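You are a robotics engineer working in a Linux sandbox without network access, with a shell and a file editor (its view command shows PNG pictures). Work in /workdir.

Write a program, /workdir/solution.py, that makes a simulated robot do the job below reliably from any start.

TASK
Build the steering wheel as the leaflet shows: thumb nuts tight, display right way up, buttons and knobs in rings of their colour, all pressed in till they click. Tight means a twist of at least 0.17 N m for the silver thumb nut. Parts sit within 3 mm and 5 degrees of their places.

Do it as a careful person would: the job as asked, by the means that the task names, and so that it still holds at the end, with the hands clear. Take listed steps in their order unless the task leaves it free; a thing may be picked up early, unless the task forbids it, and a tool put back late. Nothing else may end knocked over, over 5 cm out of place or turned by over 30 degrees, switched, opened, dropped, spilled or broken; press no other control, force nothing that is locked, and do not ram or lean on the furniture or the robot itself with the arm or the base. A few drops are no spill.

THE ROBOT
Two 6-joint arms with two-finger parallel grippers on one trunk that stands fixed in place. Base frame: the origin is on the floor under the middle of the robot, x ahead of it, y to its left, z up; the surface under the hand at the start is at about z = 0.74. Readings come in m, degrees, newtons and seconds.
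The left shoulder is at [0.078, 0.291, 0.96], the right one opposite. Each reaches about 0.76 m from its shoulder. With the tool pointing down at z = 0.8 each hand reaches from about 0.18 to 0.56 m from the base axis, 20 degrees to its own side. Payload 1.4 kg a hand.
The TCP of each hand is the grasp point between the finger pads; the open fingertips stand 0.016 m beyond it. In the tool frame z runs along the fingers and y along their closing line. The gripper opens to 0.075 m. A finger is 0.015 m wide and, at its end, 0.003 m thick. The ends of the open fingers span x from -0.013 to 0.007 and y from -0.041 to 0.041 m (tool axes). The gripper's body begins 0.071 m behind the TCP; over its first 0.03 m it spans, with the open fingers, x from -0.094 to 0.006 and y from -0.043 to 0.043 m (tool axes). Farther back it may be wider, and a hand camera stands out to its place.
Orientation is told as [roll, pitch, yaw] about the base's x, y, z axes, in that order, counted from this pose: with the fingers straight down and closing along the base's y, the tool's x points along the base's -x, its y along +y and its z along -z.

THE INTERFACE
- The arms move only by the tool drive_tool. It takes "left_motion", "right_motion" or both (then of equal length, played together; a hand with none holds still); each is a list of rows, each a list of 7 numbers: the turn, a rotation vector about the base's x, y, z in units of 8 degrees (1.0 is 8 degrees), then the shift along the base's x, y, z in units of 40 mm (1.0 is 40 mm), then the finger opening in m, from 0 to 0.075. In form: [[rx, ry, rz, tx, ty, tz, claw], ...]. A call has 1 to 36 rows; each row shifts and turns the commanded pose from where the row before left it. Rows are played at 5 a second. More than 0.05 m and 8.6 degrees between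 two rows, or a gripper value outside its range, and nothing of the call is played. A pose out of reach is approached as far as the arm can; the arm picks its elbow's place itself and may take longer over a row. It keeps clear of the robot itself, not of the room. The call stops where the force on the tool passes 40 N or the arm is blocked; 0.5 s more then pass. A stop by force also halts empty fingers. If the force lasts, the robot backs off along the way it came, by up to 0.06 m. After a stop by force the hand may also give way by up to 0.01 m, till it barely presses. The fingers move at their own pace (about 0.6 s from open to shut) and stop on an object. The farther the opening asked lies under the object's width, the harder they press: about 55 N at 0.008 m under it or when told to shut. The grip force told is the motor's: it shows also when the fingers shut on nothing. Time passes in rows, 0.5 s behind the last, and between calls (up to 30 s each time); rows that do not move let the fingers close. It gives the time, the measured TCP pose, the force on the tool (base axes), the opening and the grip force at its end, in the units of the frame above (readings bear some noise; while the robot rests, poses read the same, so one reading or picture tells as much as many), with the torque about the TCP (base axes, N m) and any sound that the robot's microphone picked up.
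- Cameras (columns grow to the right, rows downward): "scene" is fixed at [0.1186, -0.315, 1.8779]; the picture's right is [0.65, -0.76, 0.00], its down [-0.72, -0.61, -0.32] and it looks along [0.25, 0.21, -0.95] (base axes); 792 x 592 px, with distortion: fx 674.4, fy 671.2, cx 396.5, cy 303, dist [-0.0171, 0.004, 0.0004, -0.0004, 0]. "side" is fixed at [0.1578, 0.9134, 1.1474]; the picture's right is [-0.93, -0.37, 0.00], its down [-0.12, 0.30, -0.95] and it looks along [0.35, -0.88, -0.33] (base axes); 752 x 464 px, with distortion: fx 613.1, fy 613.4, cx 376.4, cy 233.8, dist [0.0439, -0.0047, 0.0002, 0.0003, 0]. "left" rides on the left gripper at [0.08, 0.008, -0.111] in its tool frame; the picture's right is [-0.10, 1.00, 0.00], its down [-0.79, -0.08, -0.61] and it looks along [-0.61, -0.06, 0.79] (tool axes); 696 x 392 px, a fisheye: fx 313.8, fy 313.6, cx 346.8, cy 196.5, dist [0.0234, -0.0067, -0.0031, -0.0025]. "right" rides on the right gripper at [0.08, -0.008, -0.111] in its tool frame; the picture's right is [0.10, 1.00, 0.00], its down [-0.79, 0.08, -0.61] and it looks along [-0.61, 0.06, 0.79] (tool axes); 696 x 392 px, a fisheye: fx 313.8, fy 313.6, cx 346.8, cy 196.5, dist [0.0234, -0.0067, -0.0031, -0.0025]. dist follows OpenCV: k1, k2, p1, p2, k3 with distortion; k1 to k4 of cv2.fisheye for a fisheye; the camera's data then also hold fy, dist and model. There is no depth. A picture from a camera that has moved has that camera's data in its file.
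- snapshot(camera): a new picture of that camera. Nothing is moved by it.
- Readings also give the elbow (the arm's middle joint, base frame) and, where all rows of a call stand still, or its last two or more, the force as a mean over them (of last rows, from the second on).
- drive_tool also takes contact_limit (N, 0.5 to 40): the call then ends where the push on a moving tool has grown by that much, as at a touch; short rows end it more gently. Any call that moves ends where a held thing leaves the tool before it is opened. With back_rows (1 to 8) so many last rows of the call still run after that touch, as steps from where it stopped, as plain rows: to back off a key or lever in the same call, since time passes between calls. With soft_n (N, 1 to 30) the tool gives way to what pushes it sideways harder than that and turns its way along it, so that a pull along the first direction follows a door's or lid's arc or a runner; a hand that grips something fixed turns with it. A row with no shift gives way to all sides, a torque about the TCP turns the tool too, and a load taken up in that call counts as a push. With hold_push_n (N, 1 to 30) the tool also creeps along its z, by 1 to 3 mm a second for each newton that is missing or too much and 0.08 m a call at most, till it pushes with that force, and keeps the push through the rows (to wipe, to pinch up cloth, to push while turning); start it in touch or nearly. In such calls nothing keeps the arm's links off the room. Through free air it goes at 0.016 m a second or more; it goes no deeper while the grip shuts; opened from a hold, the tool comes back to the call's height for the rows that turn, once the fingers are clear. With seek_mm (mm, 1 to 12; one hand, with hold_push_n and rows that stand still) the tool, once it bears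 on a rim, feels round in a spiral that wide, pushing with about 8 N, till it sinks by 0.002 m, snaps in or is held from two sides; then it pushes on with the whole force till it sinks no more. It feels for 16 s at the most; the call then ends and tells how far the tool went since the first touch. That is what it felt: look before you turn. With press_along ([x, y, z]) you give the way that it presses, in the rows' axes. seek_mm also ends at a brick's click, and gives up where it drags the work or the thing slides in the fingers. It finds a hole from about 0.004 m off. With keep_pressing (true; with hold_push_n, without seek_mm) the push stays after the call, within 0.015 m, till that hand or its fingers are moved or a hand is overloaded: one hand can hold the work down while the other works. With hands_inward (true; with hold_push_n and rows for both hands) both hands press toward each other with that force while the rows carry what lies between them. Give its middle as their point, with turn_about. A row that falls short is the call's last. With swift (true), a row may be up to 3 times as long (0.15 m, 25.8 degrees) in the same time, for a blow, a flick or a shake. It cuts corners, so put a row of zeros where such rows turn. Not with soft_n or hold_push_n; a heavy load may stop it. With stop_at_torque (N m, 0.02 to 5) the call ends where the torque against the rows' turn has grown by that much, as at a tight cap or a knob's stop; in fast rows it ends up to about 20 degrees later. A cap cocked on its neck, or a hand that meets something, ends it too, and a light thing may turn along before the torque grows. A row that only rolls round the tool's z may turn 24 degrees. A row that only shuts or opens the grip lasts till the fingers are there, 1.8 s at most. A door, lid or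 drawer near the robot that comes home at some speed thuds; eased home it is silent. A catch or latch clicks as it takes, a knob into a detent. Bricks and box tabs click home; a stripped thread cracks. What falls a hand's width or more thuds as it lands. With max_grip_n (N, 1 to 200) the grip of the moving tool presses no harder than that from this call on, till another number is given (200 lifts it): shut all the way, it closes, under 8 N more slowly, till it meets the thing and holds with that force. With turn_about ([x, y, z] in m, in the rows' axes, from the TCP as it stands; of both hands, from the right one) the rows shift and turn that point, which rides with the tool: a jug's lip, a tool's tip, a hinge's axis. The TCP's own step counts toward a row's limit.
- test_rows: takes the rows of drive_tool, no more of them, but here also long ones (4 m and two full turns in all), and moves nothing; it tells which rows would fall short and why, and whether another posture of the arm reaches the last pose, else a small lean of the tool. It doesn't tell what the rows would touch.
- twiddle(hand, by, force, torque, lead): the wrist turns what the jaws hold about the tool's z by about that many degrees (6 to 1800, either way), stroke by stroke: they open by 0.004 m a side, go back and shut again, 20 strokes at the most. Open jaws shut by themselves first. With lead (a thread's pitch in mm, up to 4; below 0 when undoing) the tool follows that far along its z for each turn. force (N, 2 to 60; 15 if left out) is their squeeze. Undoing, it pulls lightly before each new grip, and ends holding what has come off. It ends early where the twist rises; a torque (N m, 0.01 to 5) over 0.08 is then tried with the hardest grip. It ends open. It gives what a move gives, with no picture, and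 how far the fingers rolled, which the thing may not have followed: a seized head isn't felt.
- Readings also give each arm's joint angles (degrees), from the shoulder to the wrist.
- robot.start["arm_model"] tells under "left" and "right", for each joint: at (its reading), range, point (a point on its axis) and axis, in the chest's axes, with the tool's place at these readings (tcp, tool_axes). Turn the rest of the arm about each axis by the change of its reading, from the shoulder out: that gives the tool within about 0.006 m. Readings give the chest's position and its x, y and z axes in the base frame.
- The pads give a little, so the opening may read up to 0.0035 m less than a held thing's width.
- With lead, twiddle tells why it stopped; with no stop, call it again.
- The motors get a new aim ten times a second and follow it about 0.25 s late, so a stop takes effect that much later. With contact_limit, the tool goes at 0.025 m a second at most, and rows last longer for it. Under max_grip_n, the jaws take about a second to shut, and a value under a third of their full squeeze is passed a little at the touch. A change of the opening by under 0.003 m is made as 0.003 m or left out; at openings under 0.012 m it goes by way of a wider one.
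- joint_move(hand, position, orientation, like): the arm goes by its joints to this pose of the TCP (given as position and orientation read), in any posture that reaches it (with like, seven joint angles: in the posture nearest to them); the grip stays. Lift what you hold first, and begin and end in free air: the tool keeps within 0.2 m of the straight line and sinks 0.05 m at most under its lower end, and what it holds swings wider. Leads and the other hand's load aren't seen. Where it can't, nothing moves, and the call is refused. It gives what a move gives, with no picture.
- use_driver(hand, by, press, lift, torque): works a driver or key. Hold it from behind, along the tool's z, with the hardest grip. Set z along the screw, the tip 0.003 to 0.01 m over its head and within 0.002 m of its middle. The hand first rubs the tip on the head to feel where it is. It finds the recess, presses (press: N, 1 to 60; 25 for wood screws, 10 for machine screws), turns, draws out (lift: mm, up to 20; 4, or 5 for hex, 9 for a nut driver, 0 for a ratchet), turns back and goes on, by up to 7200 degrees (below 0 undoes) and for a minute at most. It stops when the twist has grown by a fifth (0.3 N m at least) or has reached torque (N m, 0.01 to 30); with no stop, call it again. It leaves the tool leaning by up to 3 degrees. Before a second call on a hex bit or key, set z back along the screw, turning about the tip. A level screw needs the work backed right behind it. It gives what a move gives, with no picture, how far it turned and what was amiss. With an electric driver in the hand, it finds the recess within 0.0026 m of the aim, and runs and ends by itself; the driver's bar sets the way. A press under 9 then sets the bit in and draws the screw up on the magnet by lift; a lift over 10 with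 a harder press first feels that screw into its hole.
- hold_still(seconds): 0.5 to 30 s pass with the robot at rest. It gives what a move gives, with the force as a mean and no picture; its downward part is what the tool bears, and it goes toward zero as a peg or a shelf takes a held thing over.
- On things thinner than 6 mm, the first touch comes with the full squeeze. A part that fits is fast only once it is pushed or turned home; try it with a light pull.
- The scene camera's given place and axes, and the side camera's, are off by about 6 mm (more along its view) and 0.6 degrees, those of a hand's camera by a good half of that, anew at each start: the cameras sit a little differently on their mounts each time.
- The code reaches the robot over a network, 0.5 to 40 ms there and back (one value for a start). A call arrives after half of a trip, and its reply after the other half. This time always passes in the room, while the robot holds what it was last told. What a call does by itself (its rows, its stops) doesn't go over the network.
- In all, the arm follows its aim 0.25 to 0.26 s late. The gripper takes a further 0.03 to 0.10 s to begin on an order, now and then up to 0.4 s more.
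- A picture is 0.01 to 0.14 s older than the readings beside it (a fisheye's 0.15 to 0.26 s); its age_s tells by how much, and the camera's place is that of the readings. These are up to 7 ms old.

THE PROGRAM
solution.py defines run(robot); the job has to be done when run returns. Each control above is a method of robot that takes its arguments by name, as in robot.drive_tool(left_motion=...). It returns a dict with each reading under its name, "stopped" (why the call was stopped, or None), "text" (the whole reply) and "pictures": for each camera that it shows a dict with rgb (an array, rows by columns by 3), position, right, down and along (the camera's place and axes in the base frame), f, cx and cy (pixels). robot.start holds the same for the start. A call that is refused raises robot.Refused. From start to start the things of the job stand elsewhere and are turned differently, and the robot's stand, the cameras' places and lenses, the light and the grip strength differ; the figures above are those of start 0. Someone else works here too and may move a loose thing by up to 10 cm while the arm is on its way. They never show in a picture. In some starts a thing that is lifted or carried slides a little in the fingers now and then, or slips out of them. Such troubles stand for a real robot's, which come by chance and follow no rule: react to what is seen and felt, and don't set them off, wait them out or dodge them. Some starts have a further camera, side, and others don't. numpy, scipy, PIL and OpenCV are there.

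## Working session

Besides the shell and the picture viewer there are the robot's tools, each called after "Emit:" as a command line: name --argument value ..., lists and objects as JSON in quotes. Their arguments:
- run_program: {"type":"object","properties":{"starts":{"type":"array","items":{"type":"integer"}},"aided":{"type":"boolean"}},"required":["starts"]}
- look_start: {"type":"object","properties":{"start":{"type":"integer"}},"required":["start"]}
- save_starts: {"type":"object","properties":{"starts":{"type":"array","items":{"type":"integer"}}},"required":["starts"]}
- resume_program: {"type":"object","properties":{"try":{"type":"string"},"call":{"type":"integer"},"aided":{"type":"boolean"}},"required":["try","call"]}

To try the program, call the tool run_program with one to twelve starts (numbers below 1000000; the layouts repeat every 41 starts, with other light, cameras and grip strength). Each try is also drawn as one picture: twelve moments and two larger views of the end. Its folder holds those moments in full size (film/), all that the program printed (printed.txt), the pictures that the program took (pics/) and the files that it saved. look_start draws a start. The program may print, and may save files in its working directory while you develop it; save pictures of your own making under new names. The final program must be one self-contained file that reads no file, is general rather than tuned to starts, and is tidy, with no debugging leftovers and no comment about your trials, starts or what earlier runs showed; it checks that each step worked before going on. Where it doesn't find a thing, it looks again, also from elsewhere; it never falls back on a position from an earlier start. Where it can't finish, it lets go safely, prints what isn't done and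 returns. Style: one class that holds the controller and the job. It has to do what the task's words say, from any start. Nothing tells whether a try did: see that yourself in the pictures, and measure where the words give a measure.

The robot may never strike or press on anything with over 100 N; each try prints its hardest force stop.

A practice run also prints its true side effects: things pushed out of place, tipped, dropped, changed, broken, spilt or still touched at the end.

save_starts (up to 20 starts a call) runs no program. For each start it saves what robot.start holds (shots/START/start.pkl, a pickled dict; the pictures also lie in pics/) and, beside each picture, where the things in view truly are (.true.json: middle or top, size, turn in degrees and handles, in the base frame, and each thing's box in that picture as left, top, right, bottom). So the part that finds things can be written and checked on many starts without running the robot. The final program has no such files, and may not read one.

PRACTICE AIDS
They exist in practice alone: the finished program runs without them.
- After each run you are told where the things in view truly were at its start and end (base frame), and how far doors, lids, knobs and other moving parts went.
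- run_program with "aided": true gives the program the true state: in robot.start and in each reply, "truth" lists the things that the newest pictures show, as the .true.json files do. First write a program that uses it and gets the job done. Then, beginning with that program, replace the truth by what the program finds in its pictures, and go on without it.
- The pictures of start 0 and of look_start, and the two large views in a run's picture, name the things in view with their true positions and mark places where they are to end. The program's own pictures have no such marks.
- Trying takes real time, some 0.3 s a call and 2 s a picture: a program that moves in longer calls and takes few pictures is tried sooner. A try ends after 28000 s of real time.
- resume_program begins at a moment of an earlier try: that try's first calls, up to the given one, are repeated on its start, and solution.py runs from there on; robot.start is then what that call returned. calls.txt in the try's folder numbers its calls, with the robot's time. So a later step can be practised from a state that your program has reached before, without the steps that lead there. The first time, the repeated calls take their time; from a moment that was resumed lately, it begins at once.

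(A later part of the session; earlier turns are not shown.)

```bash
cd /workdir && cat src/p5_parts.py src/p7_core.py
```

```text
# ---------------------------------------------------------------- the things of the job
# The jig's frame has its origin on the table under the hub, x to the right and y away from the robot.
# A part's frame has its origin on the face that comes to rest, with z up.

TABLE = 0.74
STUDS = ((27, 10), (-27, 10), (0, -26))
STUD_TIP = 84
DARK = np.array([-0.7, -0.7, -0.7])
SILVER = ((0.8, 0.8, 1.2), (-7, 0, 7))
RINGS = {"red": (-98, 62), "yellow": (-65, 72), "white": (-62, 36), "green": (98, 62), "orange": (65, 72),
         "blue": (62, 36), "purple": (-54, -36), "gold": (54, -36)}
KNOBS = ("purple", "gold")
BUTTONS = tuple(colour for colour in RINGS if colour not in KNOBS)
RING_CONTRAST = {"red": (2, 0, 0), "yellow": (0.9, 0.9, 0), "white": (0.5, 0.5, 0.5), "green": (0, 2, 0),
                 "orange": (1.4, 0, 0), "blue": (0, 0, 2), "purple": (1, 0, 1.5), "gold": (0.9, 0.9, 0)}
CAP_CONTRAST = {"red": (2, -2, 0), "yellow": (0.7, 0.7, -1.4), "white": SILVER, "green": (-2, 2, 0),
                "orange": (1.3, 0, -1.3), "blue": (-1, 0, 1), "purple": (0, -1.5, 1.5), "gold": (0.7, 0.7, -1.4)}


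def holes(centres, radius, z, contrast=(-1, -1, -1)):
    return [mark(circle(x, y, radius), z, contrast, 0.005) for x, y in centres]


def box_outline(half_x, half_y, radius):
    return rounded(rectangle(radius - half_x, half_x - radius, radius - half_y, half_y - radius), radius)


def turned_body(profile, contrast):
    """A convex body of revolution from pairs of radius and height."""
    return solid(np.concatenate([at_height(circle(0, 0, radius), z) for radius, z in profile]), contrast, 0.005)


def jig_shape():
    shape = [wall(rectangle(-139.8, 139.8, -85.1, 39.5), 0, 7, (-2.2, 0, 1.2)),
             mark(rectangle(-30.3, 30.3, -82.9, -69.4), 7, (1.6, 0.4, -0.6)),
             mark(circle(0, 0, 37, 48), 40, SILVER), prism(circle(0, 0, 36.5), 34, 39.8), prism(circle(0, 0, 27), 7, 34)]
    shape += [prism(circle(x, -52.4, 6), 7, 58, ((1.5, 1, 0), (-5, 0, 6))) for x in (-105.4, 105.4)]
    return shape + [prism(circle(x, y, 3, 8), 40, STUD_TIP) for x, y in STUDS]


def bar_shape():
    outline = mirrored([(8.8, -37.7), (14.3, -35.3), (34.1, -18.6), (39.2, -15.1), (46.6, -12.8), (76, -10), (78.3, -32.8),
                        (80.9, -34.9), (95.3, -30.4), (97.8, -22.8), (97.9, 24.8), (95.4, 32.7), (81.7, 37), (78.4, 36.3),
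                        (76.5, 16.5), (37.4, 22)])
    pieces = (rectangle(-98, -77, -34, 36), rectangle(77, 98, -34, 36), rectangle(-77, 77, -11, 19),
              np.array([(-38, -11), (-10, -37), (10, -37), (38, -11)]))
    return ([wall(outline, 0, 4, (-0.9, 0, 0.9), 0.012)] + holes(STUDS, 3.45, 4, (1.2, 0, -1.2))
            + [prism(piece, 0.5, 3.9) for piece in pieces])


def wheel_shape():
    outline = mirrored([(39.4, -61.8), (74.8, -62), (88.6, -63.2), (100.5, -65.7), (110.5, -67.4), (119.8, -63.4), (128, -56.7),
                        (130.3, -44.9), (130.9, -9.3), (130.2, 28.2), (128.1, 52.1), (121.5, 66.7), (112.2, 80.4),
                        (97.2, 85.7), (78.8, 89.1), (39.4, 89.7)])
    shape = [wall(outline, 0, 4, DARK), prism(outline * 0.98, 0.5, 3.9)]
    for colour, (x, y) in RINGS.items():
        outer, inner = (14.5, 10.9) if colour in KNOBS else (11.25, 7.4)
        contrast = np.array(RING_CONTRAST[colour])
        shape += [mark(circle(x, y, outer, 32), 4, contrast), mark(circle(x, y, inner, 32), 4, -contrast)]
    return shape


def triangle_shape(height, contrast, shiny):
    outline = rounded(STUDS, 9.25, 24)
    edges = [mark(outline, height, contrast, 0.008)] if shiny else []
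    return edges + [prism(outline, 0, height, None if shiny else contrast, 0.008)] + holes(STUDS, 3.35, height)


def nut_shape():
    return [mark(circle(0, 0, 11, 24), 12.5, SILVER, 0.005), prism(circle(0, 0, 11), 0, 12.5)] + holes([(0, 0)], 3.1, 12.5)


def button_shape(colour):
    return [turned_body([(9, 0), (9, 9.3), (6, 13.1)], CAP_CONTRAST[colour]),
            turned_body([(4.7, -12.1), (5.55, -11), (5.55, 0)], (-1, -1, 0))]


def knob_shape(colour):
    return [turned_body([(11.1, 0), (11.1, 11.3), (8.6, 14)], CAP_CONTRAST[colour]), prism(circle(0, 0, 4, 8), -8, 0)]


def display_shape():
    return [prism(box_outline(41, 21.5, 3), 0, 15.5, (-0.7, -0.7, 0), 0.008),
            mark(rectangle(-35.3, 35.3, -16.3, 10.9), 15.5, (0, 1, 0))] + [prism(circle(x, 0, 3, 8), -8, 0) for x in (-25, 25)]


def grip_shape():
    layers = [at_height(box_outline(44 - inset, 13.5 - inset, 6 - inset / 2), z) for z, inset in ((0, 3), (3, 0), (13, 0), (16.5, 1.5), (18, 5))]
    return [solid(np.concatenate(layers), (-1.5, 0, 0.7), 0.008)] + [prism(circle(x, 0, 3, 8), -8, 0) for x in (-20, 20)]


def pinches(outline, yaws, most_slant):
    """Where two fingers can pinch a convex outline: middle, yaw, width, and the friction angle that it takes."""
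    points, tangents = along_loop(at_height(outline, 0), 0.5)
    found = []
    for yaw in yaws:
        frame = spin("z", yaw)[:2, :2]
        flat, normals = points[:, :2] @ frame, np.cross(tangents, UP)[:, :2] @ frame
        middle = (flat[:, 0].min() + flat[:, 0].max()) / 2
        for along in middle + np.arange(-42, 43, 2.0):
            covered = np.flatnonzero(abs(flat[:, 0] - along) < 5)
            if not flat[:, 0].min() + 7 < along < flat[:, 0].max() - 7:
                continue
            nearness = 0.03 * abs(flat[covered, 0] - along)
            first, second = covered[np.argmax(flat[covered, 1] - nearness)], covered[np.argmin(flat[covered, 1] + nearness)]
            line = unit(flat[first] - flat[second])
            slant = math.degrees(math.acos(np.clip(min(line @ normals[first], -line @ normals[second]), -1, 1)))
            width = flat[first, 1] - flat[second, 1]
            if slant <= most_slant and width < 65:
                found.append((frame @ (along, (flat[first, 1] + flat[second, 1]) / 2), yaw, width, slant))
    return found


def holds(places, low, pitches=range(-16, 57, 4)):
    """Tool poses for these pinches at all pitches, with the fingers' lowest point at the height low."""
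    tips = np.array([(7, 0, 15), (4.5, 0, 16), (-4, 0, 16)]) * MM - PAD
    pitched = [tool_pose((0, 0, 0), 0, pitch) for pitch in pitches]
    pitched = np.array([shift(z=low * MM - (tips @ T[2, :3]).min()) @ T @ pose(-PAD) for T in pitched])
    poses = np.concatenate([shift(x * MM, y * MM) @ spin("z", yaw) @ pitched for (x, y), yaw, _, _ in places])
    widths, slants = np.repeat([place[2:] for place in places], len(pitched), axis=0).T
    offsets = np.repeat([np.linalg.norm(place[0]) for place in places], len(pitched))
    fault = slants / 50 + offsets / 400 + np.tile((np.array(pitches) - 8.0) ** 2, len(places)) / 4000
    return {"poses": poses, "widths": widths * MM, "fault": fault}


def outline_holds(outline, low, yaws):
    """For each yaw, the pinches that take the least friction, near the middle and towards both ends."""
    best = {}
    for place in pinches(outline, yaws, 36):
        key = place[1], round(place[0][0] / 24)
        cost = place[3] + 0.1 * abs(place[0][0] - 24 * key[1])
        if key not in best or cost < best[key][0]:
            best[key] = cost, place
    return holds([place for _, place in best.values()], low)


def make_parts():
    """The parts in the leaflet's order: shape, seat on the jig, the turns that leave it the same, and ways to hold it."""
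    def part(name, kind, shape, seat, turns, ways):
        return {"name": name, "kind": kind, "shape": shape, "seat": shift(*np.array(seat[:3]) * MM) @ spin("z", sum(seat[3:])),
                "turns": turns, "holds": ways}

    def round_holds(width, low):
        return holds([((0, 0), yaw, width, 0) for yaw in any_turn], low)

    any_turn = tuple(range(0, 360, 15))
    lobes = [((x, y), yaw, 20, 0) for x in (-87.5, 87.5) for y in (-23, 27) for yaw in (90, -90)]
    rims = [((x, -8), yaw, 32, 0) for x in (-115, 115) for yaw in (90, -90)]
    triangle = rounded(STUDS, 9.25, 24)
    triangle_yaws = [side + offset for side in (0, 53.1, 126.9, 180, 233.1, 306.9) for offset in (-24, -12, 0, 12, 24)]
    parts = [part("paddle bar", "bar", bar_shape(), (0, 0, 40), (0,), holds(lobes, -5)),
             part("spacer", "spacer", triangle_shape(14, SILVER, True), (0, 0, 44), (0,), outline_holds(triangle, 3, triangle_yaws)),
             part("wheel plate", "wheel", wheel_shape(), (0, 0, 58), (0,), holds(rims, -5)),
             part("clamp plate", "clamp", triangle_shape(8, (1.2, -1.2, 0), False), (0, 0, 62), (0,),
                  outline_holds(triangle, 1.5, triangle_yaws))]
    for number, (x, y) in enumerate(STUDS):
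        parts.append(part(f"thumb nut {number + 1}", "nut", nut_shape(), (x, y, 70), any_turn, round_holds(22, 2.5)))
    for colour in BUTTONS:
        parts.append(part(colour + " button", colour, button_shape(colour), (*RINGS[colour], 62), any_turn, round_holds(18, 2)))
    for colour in KNOBS:
        parts.append(part(colour + " knob", colour, knob_shape(colour), (*RINGS[colour], 62), any_turn, round_holds(22, 2.5)))
    long_yaws = [side + offset for side in (0, 180) for offset in (-42, -34, -26, -18, 0, 18, 26, 34, 42)]
    parts.append(part("display", "display", display_shape(), (0, 62, 62), (0,), outline_holds(box_outline(41, 21.5, 3), 2.5, long_yaws)))
    for side in HANDS:
        parts.append(part(side + " grip", "grip", grip_shape(), (-116 * side_of(side), -10, 62, 90), (0, 180),
                          outline_holds(box_outline(44, 13.5, 6), 2.5, long_yaws)))
    return parts


def corners_of(shape):
    return np.concatenate([feature["points"] for feature in shape])


def boxes_of(shape, T):
    """Boxes around the solids of a shape."""
    yaw = heading(T[:3, 0])
    return [box_around(carry(T, feature["points"]), yaw) for feature in shape if feature["kind"] == "solid"]


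# ---------------------------------------------------------------- the controller and the job

PLAY, PLAY_MEMORY, BACKLASH = math.radians(0.35), math.radians(60), math.radians(0.12)
ROBOT_BOXES = [box_around(at_height(rectangle(-0.2, 0.13, -0.45, 0.45), 0.84) + np.outer((0, 1, 0, 1), UP) * 0.07)]


def spread_of(*deviations):
    """A pose's covariance from three deviations in mm and three in degrees."""
    return np.diag(np.r_[np.array(deviations[:3]) * MM, np.radians(deviations[3:])] ** 2)


FIT_NOISE = spread_of(0.25, 0.25, 0.25, 0.12, 0.12, 0.12)


def lever(point, origin):
    """Turns a step about origin into the same step about point."""
    matrix = np.eye(6)
    matrix[:3, 3:] = np.cross(np.eye(3), point - origin).T
    return matrix


def upright(T):
    U, _, V = np.linalg.svd(T[:3, :3])
    return pose(T[:3, 3], U @ V)


class Trouble(Exception):
    """A step did not come off."""


class WheelBuilder:
    """Keeps one Kalman filter over the arms' errors, the cameras' mounts and the things' poses, and does the job."""

    def __init__(self, robot):
        self.robot, self.reading = robot, robot.start
        self.parts, self.jig_shape = make_parts(), jig_shape()
        self.opening = {hand: min(max(self.reading[hand + "_grip_width"], 0.0), 0.075) for hand in HANDS}
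        self.held = {hand: None for hand in HANDS}
        self.value, self.carrier, self.slot, self.spread = {}, {}, {}, np.zeros((0, 0))
        self.told_mount, self.angles = {}, {}
        self.shapes = {}
        for hand in HANDS:
            told = told_tool(self.reading, hand)
            self.angles[hand] = arm_angles(hand, told)
            self.told_mount[hand] = inverse(told) @ upright(told_camera(self.reading["pictures"][hand]))
            self.believe(hand + " offset", np.zeros(6), np.eye(6) * math.radians(2.0) ** 2)
            self.believe(hand + " play", np.zeros(6), np.eye(6) * PLAY ** 2)
            self.believe(hand + " camera", self.told_mount[hand], spread_of(3.5, 2.5, 4, 0.3, 0.3, 0.3), hand)
            self.believe(hand + " fingers", np.eye(4), spread_of(0.1, 0.1, 0.1, 0.05, 0.05, 0.05), hand)

    # ------------------------------------------------------------ what is believed

    def believe(self, name, value, spread, carrier=None):
        """Starts afresh on six unknowns: joint errors, or a pose in the room or in the carrier's tool frame."""
        if name not in self.slot:
            self.slot[name] = slice(len(self.spread), len(self.spread) + 6)
            self.spread = np.pad(self.spread, (0, 6))
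        slot = self.slot[name]
        self.spread[slot, :] = self.spread[:, slot] = 0.0
        self.spread[slot, slot] = spread
        self.value[name], self.carrier[name] = value, carrier

    def loosen(self, name, spread):
        self.spread[self.slot[name], self.slot[name]] += spread

    def joint_error(self, hand):
        return self.value[hand + " offset"] + self.value[hand + " play"]

    def tool(self, hand):
        return arm_pose(hand, self.angles[hand] + self.joint_error(hand))[0]

    def where(self, name):
        carrier = self.carrier[name]
        return self.value[name] if carrier is None else self.tool(carrier) @ self.value[name]

    def sensitivity(self, name, point):
        """How all the unknowns move a point that rides on this pose."""
        rows, carrier = np.zeros((6, len(self.spread))), self.carrier[name]
        frame = np.eye(3)
        if carrier is not None:
            tool, axes = arm_pose(carrier, self.angles[carrier] + self.joint_error(carrier))
            joints = np.array([np.r_[np.cross(axis, point - origin), axis] for origin, axis in axes]).T
            rows[:, self.slot[carrier + " offset"]] = rows[:, self.slot[carrier + " play"]] = joints
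            frame = tool[:3, :3]
        rows[:, self.slot[name]] = lever(point, self.where(name)[:3, 3]) @ np.kron(np.eye(2), frame)
        return rows

    def take_reading(self, reply):
        self.reading = reply
        for hand in HANDS:
            self.follow(hand, told_tool(reply, hand))

    def follow(self, hand, told):
        """The arm is now read at this pose; the farther it went, the less is known of the play in its joints."""
        angles = arm_angles(hand, told)
        moved = np.maximum(abs(angles - self.angles[hand]) - math.radians(0.1), 0.0)
        kept, slot = math.exp(-np.linalg.norm(moved) / PLAY_MEMORY), self.slot[hand + " play"]
        self.value[hand + " play"] = self.value[hand + " play"] * kept
        self.spread[slot, :] *= kept
        self.spread[:, slot] *= kept
        self.loosen(hand + " play", np.diag((1 - kept ** 2) * PLAY ** 2 + np.minimum(moved, BACKLASH) ** 2))
        self.angles[hand] = angles

    def snap(self, camera):
        picture = self.robot.snapshot(camera=camera)["pictures"][camera]
        if camera in HANDS:
            self.follow(camera, upright(told_camera(picture)) @ inverse(self.told_mount[camera]))
        elif camera + " camera" not in self.value:
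            self.believe(camera + " camera", upright(told_camera(picture)), spread_of(7, 7, 10, 0.6, 0.6, 0.6))
        return {**make_view(picture, self.where(camera + " camera")), "name": camera}

    def screens(self, but):
        """The solids that may hide a thing from a camera."""
        found = []
        for hand in HANDS:
            if but != hand + " fingers":
                found += screens_of(gripper_solids(self.reading[hand + "_grip_width"]), self.tool(hand))
        for name, shape in self.shapes.items():
            if name != but:
                found += screens_of(shape, self.where(name))
        return found

    def measure(self, view, name, shape=None, start=None):
        """Fits a thing's edges to a view, within what is known of it."""
        T, camera = self.where(name), view["name"] + " camera"
        view["camera"] = self.where(camera)
        rows = self.sensitivity(name, T[:3, 3]) - self.sensitivity(camera, T[:3, 3])
        doubt = rows @ self.spread @ rows.T + spread_of(0.05, 0.05, 0.05, 0.02, 0.02, 0.02)
        distance = np.linalg.norm(T[:3, 3] - view["camera"][:3, 3])
        reach = int(np.clip(2.5 * math.sqrt(np.trace(doubt[:3, :3])) * view["picture"]["f"] / distance, 5, 26))
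        fit = fit_shape(view, shape or self.shapes[name], T, doubt, self.screens(name), reach, start)
        return {**fit, "rows": rows, "doubt": doubt, "step": step_between(T, fit["pose"])}

    def accept(self, fit):
        """Lets a fit correct all that is believed."""
        rows, doubt, information = fit["rows"], fit["doubt"], fit["information"]
        tempered = np.linalg.solve(np.eye(6) + information @ FIT_NOISE, information)
        surprise = np.linalg.solve(np.eye(6) + information @ FIT_NOISE, (np.linalg.inv(doubt) + information) @ fit["step"])
        damping, gain = np.linalg.inv(np.eye(6) + tempered @ doubt), self.spread @ rows.T
        change = gain @ damping @ surprise
        self.spread = self.spread - gain @ damping @ tempered @ gain.T
        self.spread = (self.spread + self.spread.T) / 2
        for name, slot in self.slot.items():
            value = self.value[name]
            self.value[name] = value + change[slot] if value.ndim == 1 else nudge(value, change[slot])

    def observe(self, view, name, least=0.5, shape=None):
        """Measures a thing and, if enough of its edges are found, believes the result."""
        fit = self.measure(view, name, shape)
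        good = fit["share"] >= least and fit["count"] >= 20
        if good:
            self.accept(fit)
        return good

    # ------------------------------------------------------------ moving

    def told_for(self, hand, T):
        """What the arm reads when its tool truly is at T."""
        return arm_pose(hand, arm_angles(hand, T) - self.joint_error(hand))[0]

    def drive(self, hand, path, rest=2, pace=1.0, **options):
        """Leads the hand through these read poses, starting from its present reading."""
        rows, last = [], told_tool(self.reading, hand)
        for T in path:
            step = step_between(last, T)
            row = np.r_[np.degrees(step[3:]) / 8, step[:3] / 0.04]
            count = max(math.ceil(max(np.linalg.norm(row[:3]), np.linalg.norm(row[3:])) / pace), 1)
            rows += [(row / count).tolist() + [self.opening[hand]]] * count
            last = T
        rows += [[0.0] * 6 + [self.opening[hand]]] * rest
        for first in range(0, len(rows), 36):
            self.take_reading(self.robot.drive_tool(**{hand + "_motion": rows[first:first + 36]}, **options))
            if self.reading["stopped"]:
                break
        return self.reading

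    def glide(self, hand, T, within=1.0 * MM, rounds=3, pace=0.6):
        """Goes straight to a true pose and corrects what the soft joints leave over."""
        for _ in range(rounds):
            miss = step_between(self.tool(hand), T)
            if np.linalg.norm(miss[:3]) < within and np.linalg.norm(miss[3:]) * 0.08 < within:
                break
            if self.drive(hand, [self.told_for(hand, T)], pace=pace)["stopped"]:
                break
        return np.linalg.norm(step_between(self.tool(hand), T)[:3])

    def obstacles(self, but=()):
        boxes = list(ROBOT_BOXES)
        for name, shape in self.shapes.items():
            if name not in but and self.carrier[name] is None:
                boxes += boxes_of(shape, self.value[name])
        return boxes

    def travel(self, hand, T):
        """Goes to a true pose by way of the joints, rising as far as it takes to clear everything."""
        points = np.concatenate(gripper_points(self.opening[hand]))
        if self.held[hand]:
            points = np.concatenate([points, carry(self.value[self.held[hand]], corners_of(self.shapes[self.held[hand]])[::5])])
        boxes, ends, error = self.obstacles(), (self.tool(hand), T), self.joint_error(hand)
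        best = None
        for height in np.arange(min(end[2, 3] for end in ends), 1.02, 0.02).tolist() or [0.0]:
            raised = [shift(z=max(height - end[2, 3], 0.0)) @ end for end in ends]
            corners = arm_angles(hand, np.array([ends[0], *raised, ends[1]])) - error
            corners[1:3] = np.clip(corners[1:3], LOWEST_ANGLES, HIGHEST_ANGLES)
            legs = [np.linspace(a, b, int(np.degrees(abs(b - a)).max() / 5) + 2)[1:] for a, b in zip(corners, corners[1:])]
            crossing = np.array([arm_pose(hand, angles + error)[0] for angles in np.concatenate([corners[1:2], legs[1]])])
            gap = min(clearance(crossing, points, boxes).min(), lowest(crossing, points).min() - TABLE)
            if best is None or gap > best[0] + 1 * MM:
                best = gap, legs
            if gap > 0.022:
                break
        path = [arm_pose(hand, angles)[0] for angles in np.concatenate(best[1])]
        return self.drive(hand, path)

    def grasp(self, hand, opening, **options):
        self.opening[hand] = min(max(opening, 0.0), 0.075)
        return self.drive(hand, [], rest=2, **options)[hand + "_grip_width"]
```

```bash
cd /workdir && cat src/p1_geom.py src/p2_prims.py src/p8_job.py build.py dev/hook.py dev/aid.py dev/e1.py dev/core.py dev/cam.py dev/tab.py
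```

```text
"""Builds the steering wheel of the leaflet with two soft arms and their hand cameras."""
import itertools
import math

import cv2
import numpy as np
from scipy.spatial import ConvexHull
from scipy.spatial.transform import Rotation

MM = 0.001
UP = np.array([0.0, 0.0, 1.0])
HANDS = ("left", "right")


# ---------------------------------------------------------------- poses

def turn(vector):
    """The rotation matrix of a rotation vector in radians."""
    return cv2.Rodrigues(np.asarray(vector, float).reshape(3, 1))[0]


def turn_of(matrix):
    return Rotation.from_matrix(matrix[:3, :3]).as_rotvec()


def pose(position=(0, 0, 0), matrix=None):
    result = np.eye(4)
    result[:3, 3] = position
    if matrix is not None:
        result[:3, :3] = matrix
    return result


def shift(x=0.0, y=0.0, z=0.0):
    return pose((x, y, z))


def spin(axis, degrees):
    """A pose that only turns, about the axis "x", "y" or "z"."""
    return pose(matrix=turn(np.eye(3)["xyz".index(axis)] * math.radians(degrees)))


def inverse(T):
    return pose(-T[:3, :3].T @ T[:3, 3], T[:3, :3].T)


def carry(T, points):
    return np.asarray(points, float) @ T[:3, :3].T + T[:3, 3]


def nudge(T, step):
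    """The pose T shifted by step[:3] and turned about its own origin by step[3:]."""
    return pose(T[:3, 3] + step[:3], turn(step[3:]) @ T[:3, :3])


def step_between(A, B):
    """The step that nudges A to B."""
    return np.r_[B[:3, 3] - A[:3, 3], turn_of(B[:3, :3] @ A[:3, :3].T)]


def heading(vector):
    return math.degrees(math.atan2(vector[1], vector[0]))


def wrap(degrees, period=360.0):
    return (degrees + period / 2) % period - period / 2


def unit(v):
    return v / (np.linalg.norm(v, axis=-1, keepdims=True) + 1e-12)


# ---------------------------------------------------------------- shapes (given in mm)

def circle(x, y, radius, count=20):
    angles = np.arange(count) * 2 * math.pi / count
    return np.stack([x + radius * np.cos(angles), y + radius * np.sin(angles)], 1)


def rounded(corners, radius, count=16):
    """The outline around circles at these corners, anticlockwise."""
    points = np.concatenate([circle(x, y, radius, count) for x, y in corners])
    return points[ConvexHull(points).vertices]


def rectangle(x0, x1, y0, y1):
    return np.array([(x0, y0), (x1, y0), (x1, y1), (x0, y1)], float)


def mirrored(right_half):
    half = np.array(right_half, float)
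    return np.concatenate([half, half[::-1] * (-1, 1)])


def at_height(outline, z):
    return np.column_stack([outline, np.full(len(outline), z)])


def mark(outline, z, contrast, spacing=0.012):
    """A level edge that shows all round. Contrast weighs the logarithms of red, green and blue:
    the sum is about 1 or more higher inside the outline than outside."""
    return {"kind": "mark", "points": at_height(outline, z) * MM, "contrast": contrast, "spacing": spacing}


def wall(outline, z0, z1, contrast, spacing=0.02):
    """The silhouette of a flat piece of any outline."""
    return {**mark(outline, z1, contrast, spacing), "kind": "wall", "depth": (z1 - z0) * MM}


def solid(points, contrast=None, spacing=0.012):
    """A convex body: it hides what is behind it, and with a contrast its silhouette is an edge."""
    points = np.asarray(points, float) * MM
    planes = np.unique(ConvexHull(points).equations.round(9), axis=0)
    return {"kind": "solid", "points": points, "planes": planes, "contrast": contrast, "spacing": spacing}


def prism(outline, z0, z1, contrast=None, spacing=0.012):
    return solid(np.concatenate([at_height(outline, z0), at_height(outline, z1)]), contrast, spacing)


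def moved_planes(T, planes):
    normals = planes[:, :3] @ T[:3, :3].T
    return np.column_stack([normals, planes[:, 3] - normals @ T[:3, 3]])


def moved_shape(T, shape):
    return [{**feature, "points": carry(T, feature["points"]),
             **({"planes": moved_planes(T, feature["planes"])} if "planes" in feature else {})} for feature in shape]


def screens_of(shape, T):
    return [moved_planes(T, feature["planes"]) for feature in shape if feature["kind"] == "solid"]

    # ------------------------------------------------------------ choosing how to hold a part

    def ease(self, hand, poses, openings, boxes):
        """How easily the hand takes each of these poses: 1 with room to spare, below 0 not at all."""
        error = self.joint_error(hand)
        room = np.minimum(*(joint_room(arm_angles(hand, shift(z=rise) @ poses) - error) for rise in (0.0, 0.03)))
        result = np.minimum(room / 16, 1.0)
        sizes = np.round(np.broadcast_to(openings, len(poses)) / 0.004)
        for size in np.unique(sizes[result > 0]):
            chosen = (result > 0) & (sizes == size)
            fingers, body = gripper_points(min(size * 0.004, 0.075))
            finger_gap = clearance(shift(z=3 * MM) @ poses[chosen], fingers, boxes, 0.005)
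            finger_gap = np.minimum(finger_gap, lowest(poses[chosen], fingers) - TABLE + 3 * MM)
            body_gap = np.minimum(clearance(poses[chosen], body, boxes, 0.016), lowest(poses[chosen], body) - TABLE)
            result[chosen] = np.minimum.reduce([result[chosen], finger_gap / 0.004, body_gap / 0.015])
        return result

    def seat_of(self, part):
        return self.where("jig" if part["seat"][2, 3] < 0.06 or part["kind"] in ("clamp", "nut") else "wheel plate") @ (
            part["seat"] if part["seat"][2, 3] < 0.06 or part["kind"] in ("clamp", "nut") else shift(z=-0.058) @ part["seat"])

    def seat_ease(self, hand, part, ways):
        """For each way to hold a part: how easily it is seated, and at which of its equal turns."""
        seats = np.array([self.seat_of(part) @ spin("z", angle) for angle in part["turns"]])
        poses = (seats[None] @ ways["poses"][:, None]).reshape(-1, 4, 4)
        openings = np.repeat(ways["widths"] + 0.008, len(seats))
        ease = self.ease(hand, poses, openings, self.obstacles([part["name"]]))
        ease = (ease - 0.15 * abs(arm_angles(hand, poses)[:, 5]) * (ease > 0.3)).reshape(-1, len(seats))
        return ease.max(1), ease.argmax(1)

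    def choose(self, part):
        best = None
        T, ways = self.where(part["name"]), part["holds"]
        for hand in HANDS:
            poses = T @ ways["poses"]
            taking = self.ease(hand, poses, ways["widths"] + 0.012, self.obstacles([part["name"]]))
            seating, turns = self.seat_ease(hand, part, ways)
            worst = np.minimum(taking, seating)
            score = np.where(worst > 0.1, worst - ways["fault"] + 0.3 * seating - 0.1 * abs(arm_angles(hand, poses)[:, 5]), -9)
            index = score.argmax()
            if worst[index] > 0.1 and (best is None or score[index] > best["score"]):
                best = {"score": score[index], "hand": hand, "pose": ways["poses"][index], "width": ways["widths"][index],
                        "turn": part["turns"][turns[index]]}
        return best
import sys,glob
"""build.py [dev script ...]: joins the sources; with a script, adds the practice hooks and that script"""
s=''.join(open(f).read() for f in sorted(glob.glob('/workdir/src/p*.py')))
for f in sys.argv[1:]:
    if f==sys.argv[1]: s+='\n\n'+open('/workdir/dev/hook.py').read()
    if f!='-': s+='\n\n'+open(f).read()
open('/workdir/solution.py','w').write(s)
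# ---- practice hooks
import pickle, time as _time
np.set_printoptions(precision=1, suppress=True, linewidth=220)
U6 = np.array([1e3, 1e3, 1e3, 57.3, 57.3, 57.3])
_W = WheelBuilder
_state = dict(n=0, calls=0, t0=_time.time(), truth=None)
def say(*a): print(f"[{_state['calls']}]", *a)
class _Spy:
    def __init__(s, robot): s._r = robot; s.start = robot.start; s.Refused = robot.Refused; _state['truth'] = robot.start.get('truth')
    def __getattr__(s, name):
        f = getattr(s._r, name)
        def call(**kw):
            r = f(**kw); _state['calls'] += 1
            if r.get('truth'): _state['truth'] = r['truth']
            extra = {k: v for k, v in r.items() if k not in ('text', 'pictures', 'truth', 'stopped', 'time', 'chest position', 'chest axes') and not k.startswith(('left_', 'right_', 'left joints', 'right joints', 'taken', 'stopped in'))}
            if r.get('stopped') or extra: say('  reply', name, (r.get('stopped') or '').replace('the force on the tool changed by as much as was asked; the commanded pose now lies on the row\'s line, as far along as the tool got', 'TOUCH'), extra or '')
            return r
        return call
_init = _W.__init__
def _init2(self, robot): _init(self, _Spy(robot))
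_W.__init__ = _init2
_snap = _W.snap
def _snap2(self, camera):
    v = _snap(self, camera); _state['n'] += 1; v['n'] = _state['calls']
    v['draw'] = cv2.resize((255 * (v['picture']['rgb'] / 255.) ** .75).astype(np.uint8), None, fx=2, fy=2, interpolation=cv2.INTER_CUBIC)
    cv2.imwrite(f"o{v['n']:04d}.jpg", v['draw'][:, :, ::-1])
    pickle.dump(dict(picture=v['picture'], name=camera, belief={k: getattr(self, k) for k in ('value', 'carrier', 'slot', 'spread', 'angles', 'held', 'opening', 'told_mount')},
                     shapes=list(self.shapes), reading={k: x for k, x in self.reading.items() if k not in ('pictures', 'text', 'truth')}, truth=_state['truth']), open(f"s{v['n']:04d}.pkl", 'wb'))
    return v
_W.snap = _snap2
_observe = _W.observe
def _observe2(self, view, name, least=0.5, shape=None):
    box = []; m = self.measure
    self.measure = lambda *a, **k: box.append(m(*a, **k)) or box[-1]
    good = _observe(self, view, name, least, shape); del self.measure
    f = box[-1]; view['camera'] = self.where(view['name'] + ' camera')
    t = edge_table(view, shape or self.shapes[name], self.where(name), self.screens(name), 3)
    if t is not None:
        ok = (t['weights'] * np.exp(-.5 * (t['offsets'] / .8) ** 2)).sum(1) > .2
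        for p, o in zip(t['pixels'], ok): cv2.circle(view['draw'], tuple(np.round(((p + .5) * 2 - .5) * 8).astype(int)), 7, ((0, 255, 0) if good else (255, 255, 0)) if o else (255, 0, 255), -1, cv2.LINE_AA, 3)
        cv2.imwrite(f"o{view['n']:04d}.jpg", view['draw'][:, :, ::-1])
    say(f"  see {view['name'][0]} {name} {'ok' if good else 'NO'} {f['share']:.2f} n{f['count']}", f['step'] * U6, 'sd', np.sqrt(np.diag(f['doubt'])) * U6)
    return good
_W.observe = _observe2
NAMES = {'paddle bar': ('shift paddle bar', (0, -.4, 2)), 'spacer': ('wheel spacer', (0, -8, 7)), 'wheel plate': ('steering wheel plate', (0, 11, 2)), 'clamp plate': ('clamp plate', (0, -8, 4)), 'display': ('dash display', (0, 0, 4))}
for _c in BUTTONS: NAMES[_c + ' button'] = (_c + ' push button', (0, 0, .5))
for _c in KNOBS: NAMES[_c + ' knob'] = (_c + ' rotary knob', (0, 0, 3))
for _i in range(3): NAMES[f'thumb nut {_i + 1}'] = ('silver thumb nut', (0, 0, 6.3))
def true_pose(truth, name):
    if name not in NAMES: return None
    n, c = NAMES[name]; L = [t for t in truth if t['name'] == n]; i = int(name[-1]) - 1 if 'nut' in name else 0
    if len(L) <= i: return None
    t = L[i]; return pose(t['centre']) @ spin('z', t['yaw']) @ spin('x', t['tilt']) @ pose(-np.array(c) * MM)
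def show(T): return np.r_[T[:3, 3] * 1e3, heading(T[:3, 0]), math.degrees(math.acos(min(T[2, 2], 1)))]
def showtool(T): return np.r_[T[:3, 3] * 1e3, heading(T[:3, 1]) - 90, math.degrees(math.asin(-T[2, 0])), math.degrees(math.asin(T[2, 1]))]
def forces(b, h): return np.array(b.reading.get(h + '_mean force', b.reading[h + '_contact_force']))
def aim_camera(b, h, target, yaw, pitch, dist):
    T = tool_pose((0, 0, 0), yaw, pitch); C = T @ b.value[h + ' camera']
    look = unit(C[:3, 2] - .18 * C[:3, 1])
    return pose(target - look * dist - C[:3, 3]) @ T
def park(b, h):
    b.opening[h] = .075; b.travel(h, tool_pose((.27, .47 * side_of(h), .95), 0, 5))
def setup(b, J):
    b.believe('jig', shift(J[0], J[1], TABLE) @ spin('z', -90), spread_of(8, 8, .3, .05, .05, 1))
    b.shapes['jig'] = b.jig_shape; truth = b.robot.snapshot(camera='scene')['truth']
    for p in b.parts:
        T = true_pose(truth, p['name'])
        if T is not None: b.believe(p['name'], T, spread_of(6, 6, .5, .3, .3, 3)); b.shapes[p['name']] = p['shape']
def calibrate(b, h, n=5):
    J = b.where('jig'); target = carry(J, (0, -.025, .02)); az = heading(target - shoulder_of(h)); k = 0
    for dy, pitch, dist in ((0, 0, .27), (45, 20, .24), (-45, 20, .24), (0, 35, .22), (-80*side_of(h), -10, .26), (60*side_of(h), -10, .3))[:n]:
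        T = aim_camera(b, h, target, az + dy, pitch, dist)
        if b.ease(h, T[None], .075, b.obstacles())[0] < .3: say('skip view'); continue
        b.travel(h, T); v = b.snap(h)
        b.observe(v, h + ' fingers', .35, finger_edges(b.reading[h + '_grip_width']))
        if k == 0:
            fits = [b.measure(v, 'jig', start=shift(x, y) @ b.where('jig')) for x in (-.02, 0, .02) for y in (-.02, 0, .02)]
            f = max(fits, key=lambda f: f['share']); say('first', f['share'], f['step'] * U6); b.accept(f)
        else: b.observe(v, 'jig')
        k += 1
    say(h, 'offsets', np.degrees(b.value[h + ' offset']), 'jig', show(b.where('jig')))
def pick(b, part, way):
    h, name = way['hand'], part['name']
    b.opening[h] = min(way['width'] + .012, .075)
    for rise in (.045, .02):
        T = shift(z=rise) @ b.where(name) @ way['pose']
        (b.travel if rise > .03 else b.glide)(h, T)
        v = b.snap(h); b.observe(v, name); b.observe(v, 'jig', .6)
    say(name, 'seen', show(b.where(name)), 'true', show(true_pose(_state['truth'], name)) if true_pose(_state['truth'], name) is not None else '')
    T = b.where(name) @ way['pose']
    say('miss', b.glide(h, shift(z=.008) @ T) * 1e3, b.glide(h, T) * 1e3, forces(b, h))
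    before = inverse(b.tool(h)) @ b.where(name)
    w = b.grasp(h, 0); say('width', w, way['width'], b.reading[h + '_gripper_force'], forces(b, h))
    b.believe(name, before, spread_of(1.5, 2, 1.5, 2, 2, 2), h); b.held[h] = name
    b.glide(h, shift(z=.03) @ b.tool(h), rounds=1); v = b.snap(h); b.observe(v, name)
def hover(b, part, way, clear):
    h, name = way['hand'], part['name']
    goal = lambda z: shift(z=z) @ b.seat_of(part) @ spin('z', way['turn']) @ inverse(b.value[name])
    b.travel(h, goal(clear + .02))
    for z in (clear + .012, clear + .004, clear + .003):
        v = b.snap(h); b.loosen(name, spread_of(.3, .1, .3, .3, .5, .3)); b.observe(v, name); b.observe(v, 'jig')
        if 'wheel plate' != name and part['seat'][2, 3] > .06: b.observe(v, 'wheel plate')
        say('off', step_between(b.seat_of(part) @ spin('z', way['turn']), b.where(name)) * U6)
        say('miss', b.glide(h, goal(z), within=.6 * MM) * 1e3, forces(b, h))
    return goal
def stack(b, part):
    way = b.choose(part); h, name = way['hand'], part['name']; say('====', name, h, way['score'], showtool(way['pose']))
    if b.tool(other(h))[1, 3] * side_of(h) > -.4: park(b, other(h))
    pick(b, part, way)
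    clear = STUD_TIP * MM - part['seat'][2, 3]
    goal = hover(b, part, way, clear)
    for z in (clear - .003, clear - .008):
        b.drive(h, [b.told_for(h, goal(z))], pace=.1, contact_limit=6)
        say('down', step_between(b.seat_of(part), b.where(name)) * U6, forces(b, h), b.reading[h + '_torque'])
    v = b.snap(h); b.loosen(name, spread_of(.3, .1, .3, 2, 2, 2)); b.observe(v, name); b.observe(v, 'jig')
    say('off', step_between(b.seat_of(part), b.where(name)) * U6)
    b.drive(h, [b.told_for(h, goal(0))], pace=.15, contact_limit=8)
    say('down', step_between(b.seat_of(part), b.where(name)) * U6, forces(b, h), b.reading[h + '_torque'])
    b.grasp(h, way['width'] + .010); b.held[h] = None
    b.believe(name, b.seat_of(part), spread_of(.7, .7, .5, .3, .3, 1.2))
    b.glide(h, shift(z=.05) @ b.tool(h), rounds=1); v = b.snap(h); b.observe(v, 'jig'); b.observe(v, name)
    say('placed', step_between(b.seat_of(part), b.where(name)) * U6, show(b.where('jig')), show(true_pose(_state['truth'], name)))
def run(robot):
    b = WheelBuilder(robot); b.believe('jig', shift(.487, -.043, TABLE) @ spin('z', -90), spread_of(8, 8, .3, .05, .05, 1))
    for h in HANDS: park(b, h)
    setup(b, (.487, -.043))
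    for h in ('right', 'left'):
        calibrate(b, h, 6)
        if h == 'right': park(b, h)
    for part in b.parts[:4]: stack(b, part)
    for h in HANDS: park(b, h)
    pickle.dump({k: v for k, v in b.__dict__.items() if k not in ('robot', 'reading')}, open('state.pkl', 'wb'))
import pickle,sys
import glob
exec(compile(''.join(open(f).read() for f in sorted(glob.glob('/workdir/src/p*.py'))),'src','exec'))
from sheet import sheet,bright
DOWN=np.diag([-1.,1.,-1.])
def read(r,h): return pose(r[h+'_position'],Rotation.from_euler('xyz',r[h+'_orientation'],degrees=True).as_matrix()@DOWN)
def gripper(w,g=0.0):
    S=[]
    for s in (1,-1):
        h=w*500
        P=[(7,0,16),(-4,0,16),(7,2.5,16),(-4,2.5,16),(7,0,-62),(7,30,-62),(-75,0,-62),(-75,28,-62)]
        S.append(solid([(x,s*(y+h),z) for x,y,z in P]))
    S.append(prism(rectangle(-94,12,-70,70),-90,-56))
    return S
def hview(l,camera=None):
    p=l['pic']; C=told_camera(p); U,_,V=np.linalg.svd(C[:3,:3]); C[:3,:3]=U@V
    if l['cam'] not in HANDS: return make_view(p,C)
    T=read(l['read'],l['cam'])
    if camera is not None: T=camera@inverse(C)@T; C=camera
    return make_view(p,C,screens_of(gripper(l['read'][l['cam']+'_grip_width']),T))
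def draw(view,shape,T,screens=(),k=2,im=None,crop=False):
    if im is None: im=cv2.resize(bright(view['picture']['rgb'],.8),None,fx=k,fy=k,interpolation=cv2.INTER_CUBIC)
    t=edge_table(view,shape,T,screens,3)
    if t is None: return im
    ok=(t['weights']*np.exp(-.5*(t['offsets']/.8)**2)).sum(1)>.2
    for p,o in zip(t['pixels'],ok): cv2.circle(im,tuple(np.round(((p+.5)*k-.5)*8).astype(int)),8,(0,255,0) if o else (255,0,255),-1,cv2.LINE_AA,3)
    if crop:
        c=(t['pixels'].min(0)+t['pixels'].max(0))/2*k; im=cv2.getRectSubPix(im,(crop,crop),tuple(map(float,c)))
    return im
def cov(*s): 
    s=np.array(s,float); return np.diag(np.r_[s[:3]*MM,np.radians(s[3:])]**2)
def learn(build,par,free,obs,iters=4,spread=None,verbose=True,wide=0):
    """obs: list of [view, T_expected, T_fit]; joint refinement of the dimensions"""
    for it in range(iters):
        shape=build(par); alt=[build({**par,k:par[k]+1e-4}) for k in free]
        H=np.eye(len(free))*0.05; g=np.zeros(len(free)); rs=[]
        for o in obs:
            view,T0,T=o[:3]; sp=spread if len(o)<4 else o[3]
            w=max(1.0,(wide or 1.8)*(1-it/max(iters-3,1)))
            t=edge_table(view,shape,T,(),int(2.5*w+2))
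            if t is None: continue
            T=o[2]=nudge(T,settle_edges(t,np.linalg.inv(sp),step_between(T,T0),[w]*4)[0])
            t=edge_table(view,shape,T,(),int(2.5*w+2))
            if t is None: continue
            b=t['weights']*np.exp(-.5*(t['offsets']/w)**2); tot=b.sum(1); tr=tot/(tot+.15); r=(b*t['offsets']).sum(1)/(tot+1e-9)
            eye=carry(inverse(T),view['camera'][:3,3]); P0=visible_edges(shape,eye)[0]; Jp=np.zeros((len(r),len(free)))
            for j,a in enumerate(alt):
                P1=visible_edges(a,eye)[0]
                if P1.shape!=P0.shape: continue
                d=(P1-P0)[t['keep']]@T[:3,:3].T/1e-4; d[np.linalg.norm(d,axis=1)>0.02]=0
                Jp[:,j]=(d*t['jacobian'][:,:3]).sum(1)
            J=t['jacobian']; pri=np.linalg.inv(sp); A=J.T@(J*tr[:,None])+pri; B=J.T@(Jp*tr[:,None]); ga=J.T@(tr*r)+pri@step_between(T,T0)
            H+=Jp.T@(Jp*tr[:,None])-B.T@np.linalg.solve(A,B); g+=Jp.T@(tr*r)-B.T@np.linalg.solve(A,ga); rs.append((np.sqrt((tr*r*r).sum()/tr.sum()),tr.mean()/.85))
        d=np.linalg.solve(H,g)
        for k,x in zip(free,d): par[k]+=x
    if verbose:
        print('rms,share',np.round(np.mean(rs,0),3),'min share',np.round(np.min(rs,0)[1],2)); sd=np.sqrt(np.diag(np.linalg.inv(H)))
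        print(' '.join(f'{k}={par[k]:.2f}({s:.2f})' for k,s in zip(free,sd)))
    return par
import numpy as np, cv2, pickle, json
def load(s): return pickle.load(open(f'/workdir/shots/{s}/start.pkl','rb'))
def loadpic(path):
    p=json.load(open(path.replace('.png','.json')))
    p={k:(np.array(v) if isinstance(v,list) else v) for k,v in p.items()}
    p['rgb']=cv2.imread(path)[:,:,::-1].copy()
    return p
def proj(p,X):
    X=np.asarray(X,float); sh=X.shape[:-1]
    R=np.array([p['right'],p['down'],p['along']])
    c=(X.reshape(-1,3)-p['position'])@R.T
    d=p['dist']
    if p['model']=='fisheye':
        r=np.hypot(c[:,0],c[:,1])+1e-12; th=np.arctan2(r,c[:,2]); t2=th*th
        td=th*(1+t2*(d[0]+t2*(d[1]+t2*(d[2]+t2*d[3]))))
        x=c[:,0]/r*td; y=c[:,1]/r*td
    else:
        a=c[:,0]/c[:,2]; b=c[:,1]/c[:,2]; r2=a*a+b*b
        k=1+r2*(d[0]+r2*(d[1]+r2*d[4]))
        x=a*k+2*d[2]*a*b+d[3]*(r2+2*a*a); y=b*k+d[2]*(r2+2*b*b)+2*d[3]*a*b
    return np.stack([p['f']*x+p['cx'],p['fy']*y+p['cy']],-1).reshape(sh+(2,))
def ortho(p,z,x0,x1,y0,y1,res):
    xs=np.arange(x1,x0,-res); ys=np.arange(y1,y0,-res)
    X=np.stack(list(np.meshgrid(xs,ys,indexing='ij'))+[np.full((len(xs),len(ys)),z)],-1)
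    uv=proj(p,X).astype(np.float32)
    return cv2.remap(p['rgb'],uv[...,0],uv[...,1],cv2.INTER_CUBIC)
import json,glob,collections,numpy as np
def truth(s):
    T={}
    for f in sorted(glob.glob(f'/workdir/shots/{s}/pics/*.true.json')):
        for t in json.load(open(f))['things']:
            T[(t['name'],tuple(t.get('centre',t.get('top',[0]))))]=t
    return list(T.values())
if __name__=='__main__':
    A=collections.defaultdict(list)
    for s in range(40):
        for t in truth(s): A[t['name']].append((s,t))
    for n,l in A.items():
        c=np.array([t['centre'] for s,t in l])
        print(n,len(l),l[0][1]['size'],'x',c[:,0].min(),c[:,0].max(),'y',c[:,1].min(),c[:,1].max(),'z',sorted(set(c[:,2])),'tilt',collections.Counter(t['tilt'] for s,t in l), set(k for s,t in l for k in t))
    for n in ['steering wheel plate','shift paddle bar','dash display']:
        print(n,[(s,t['centre'][:2],t['yaw']) for s,t in A[n]])
```

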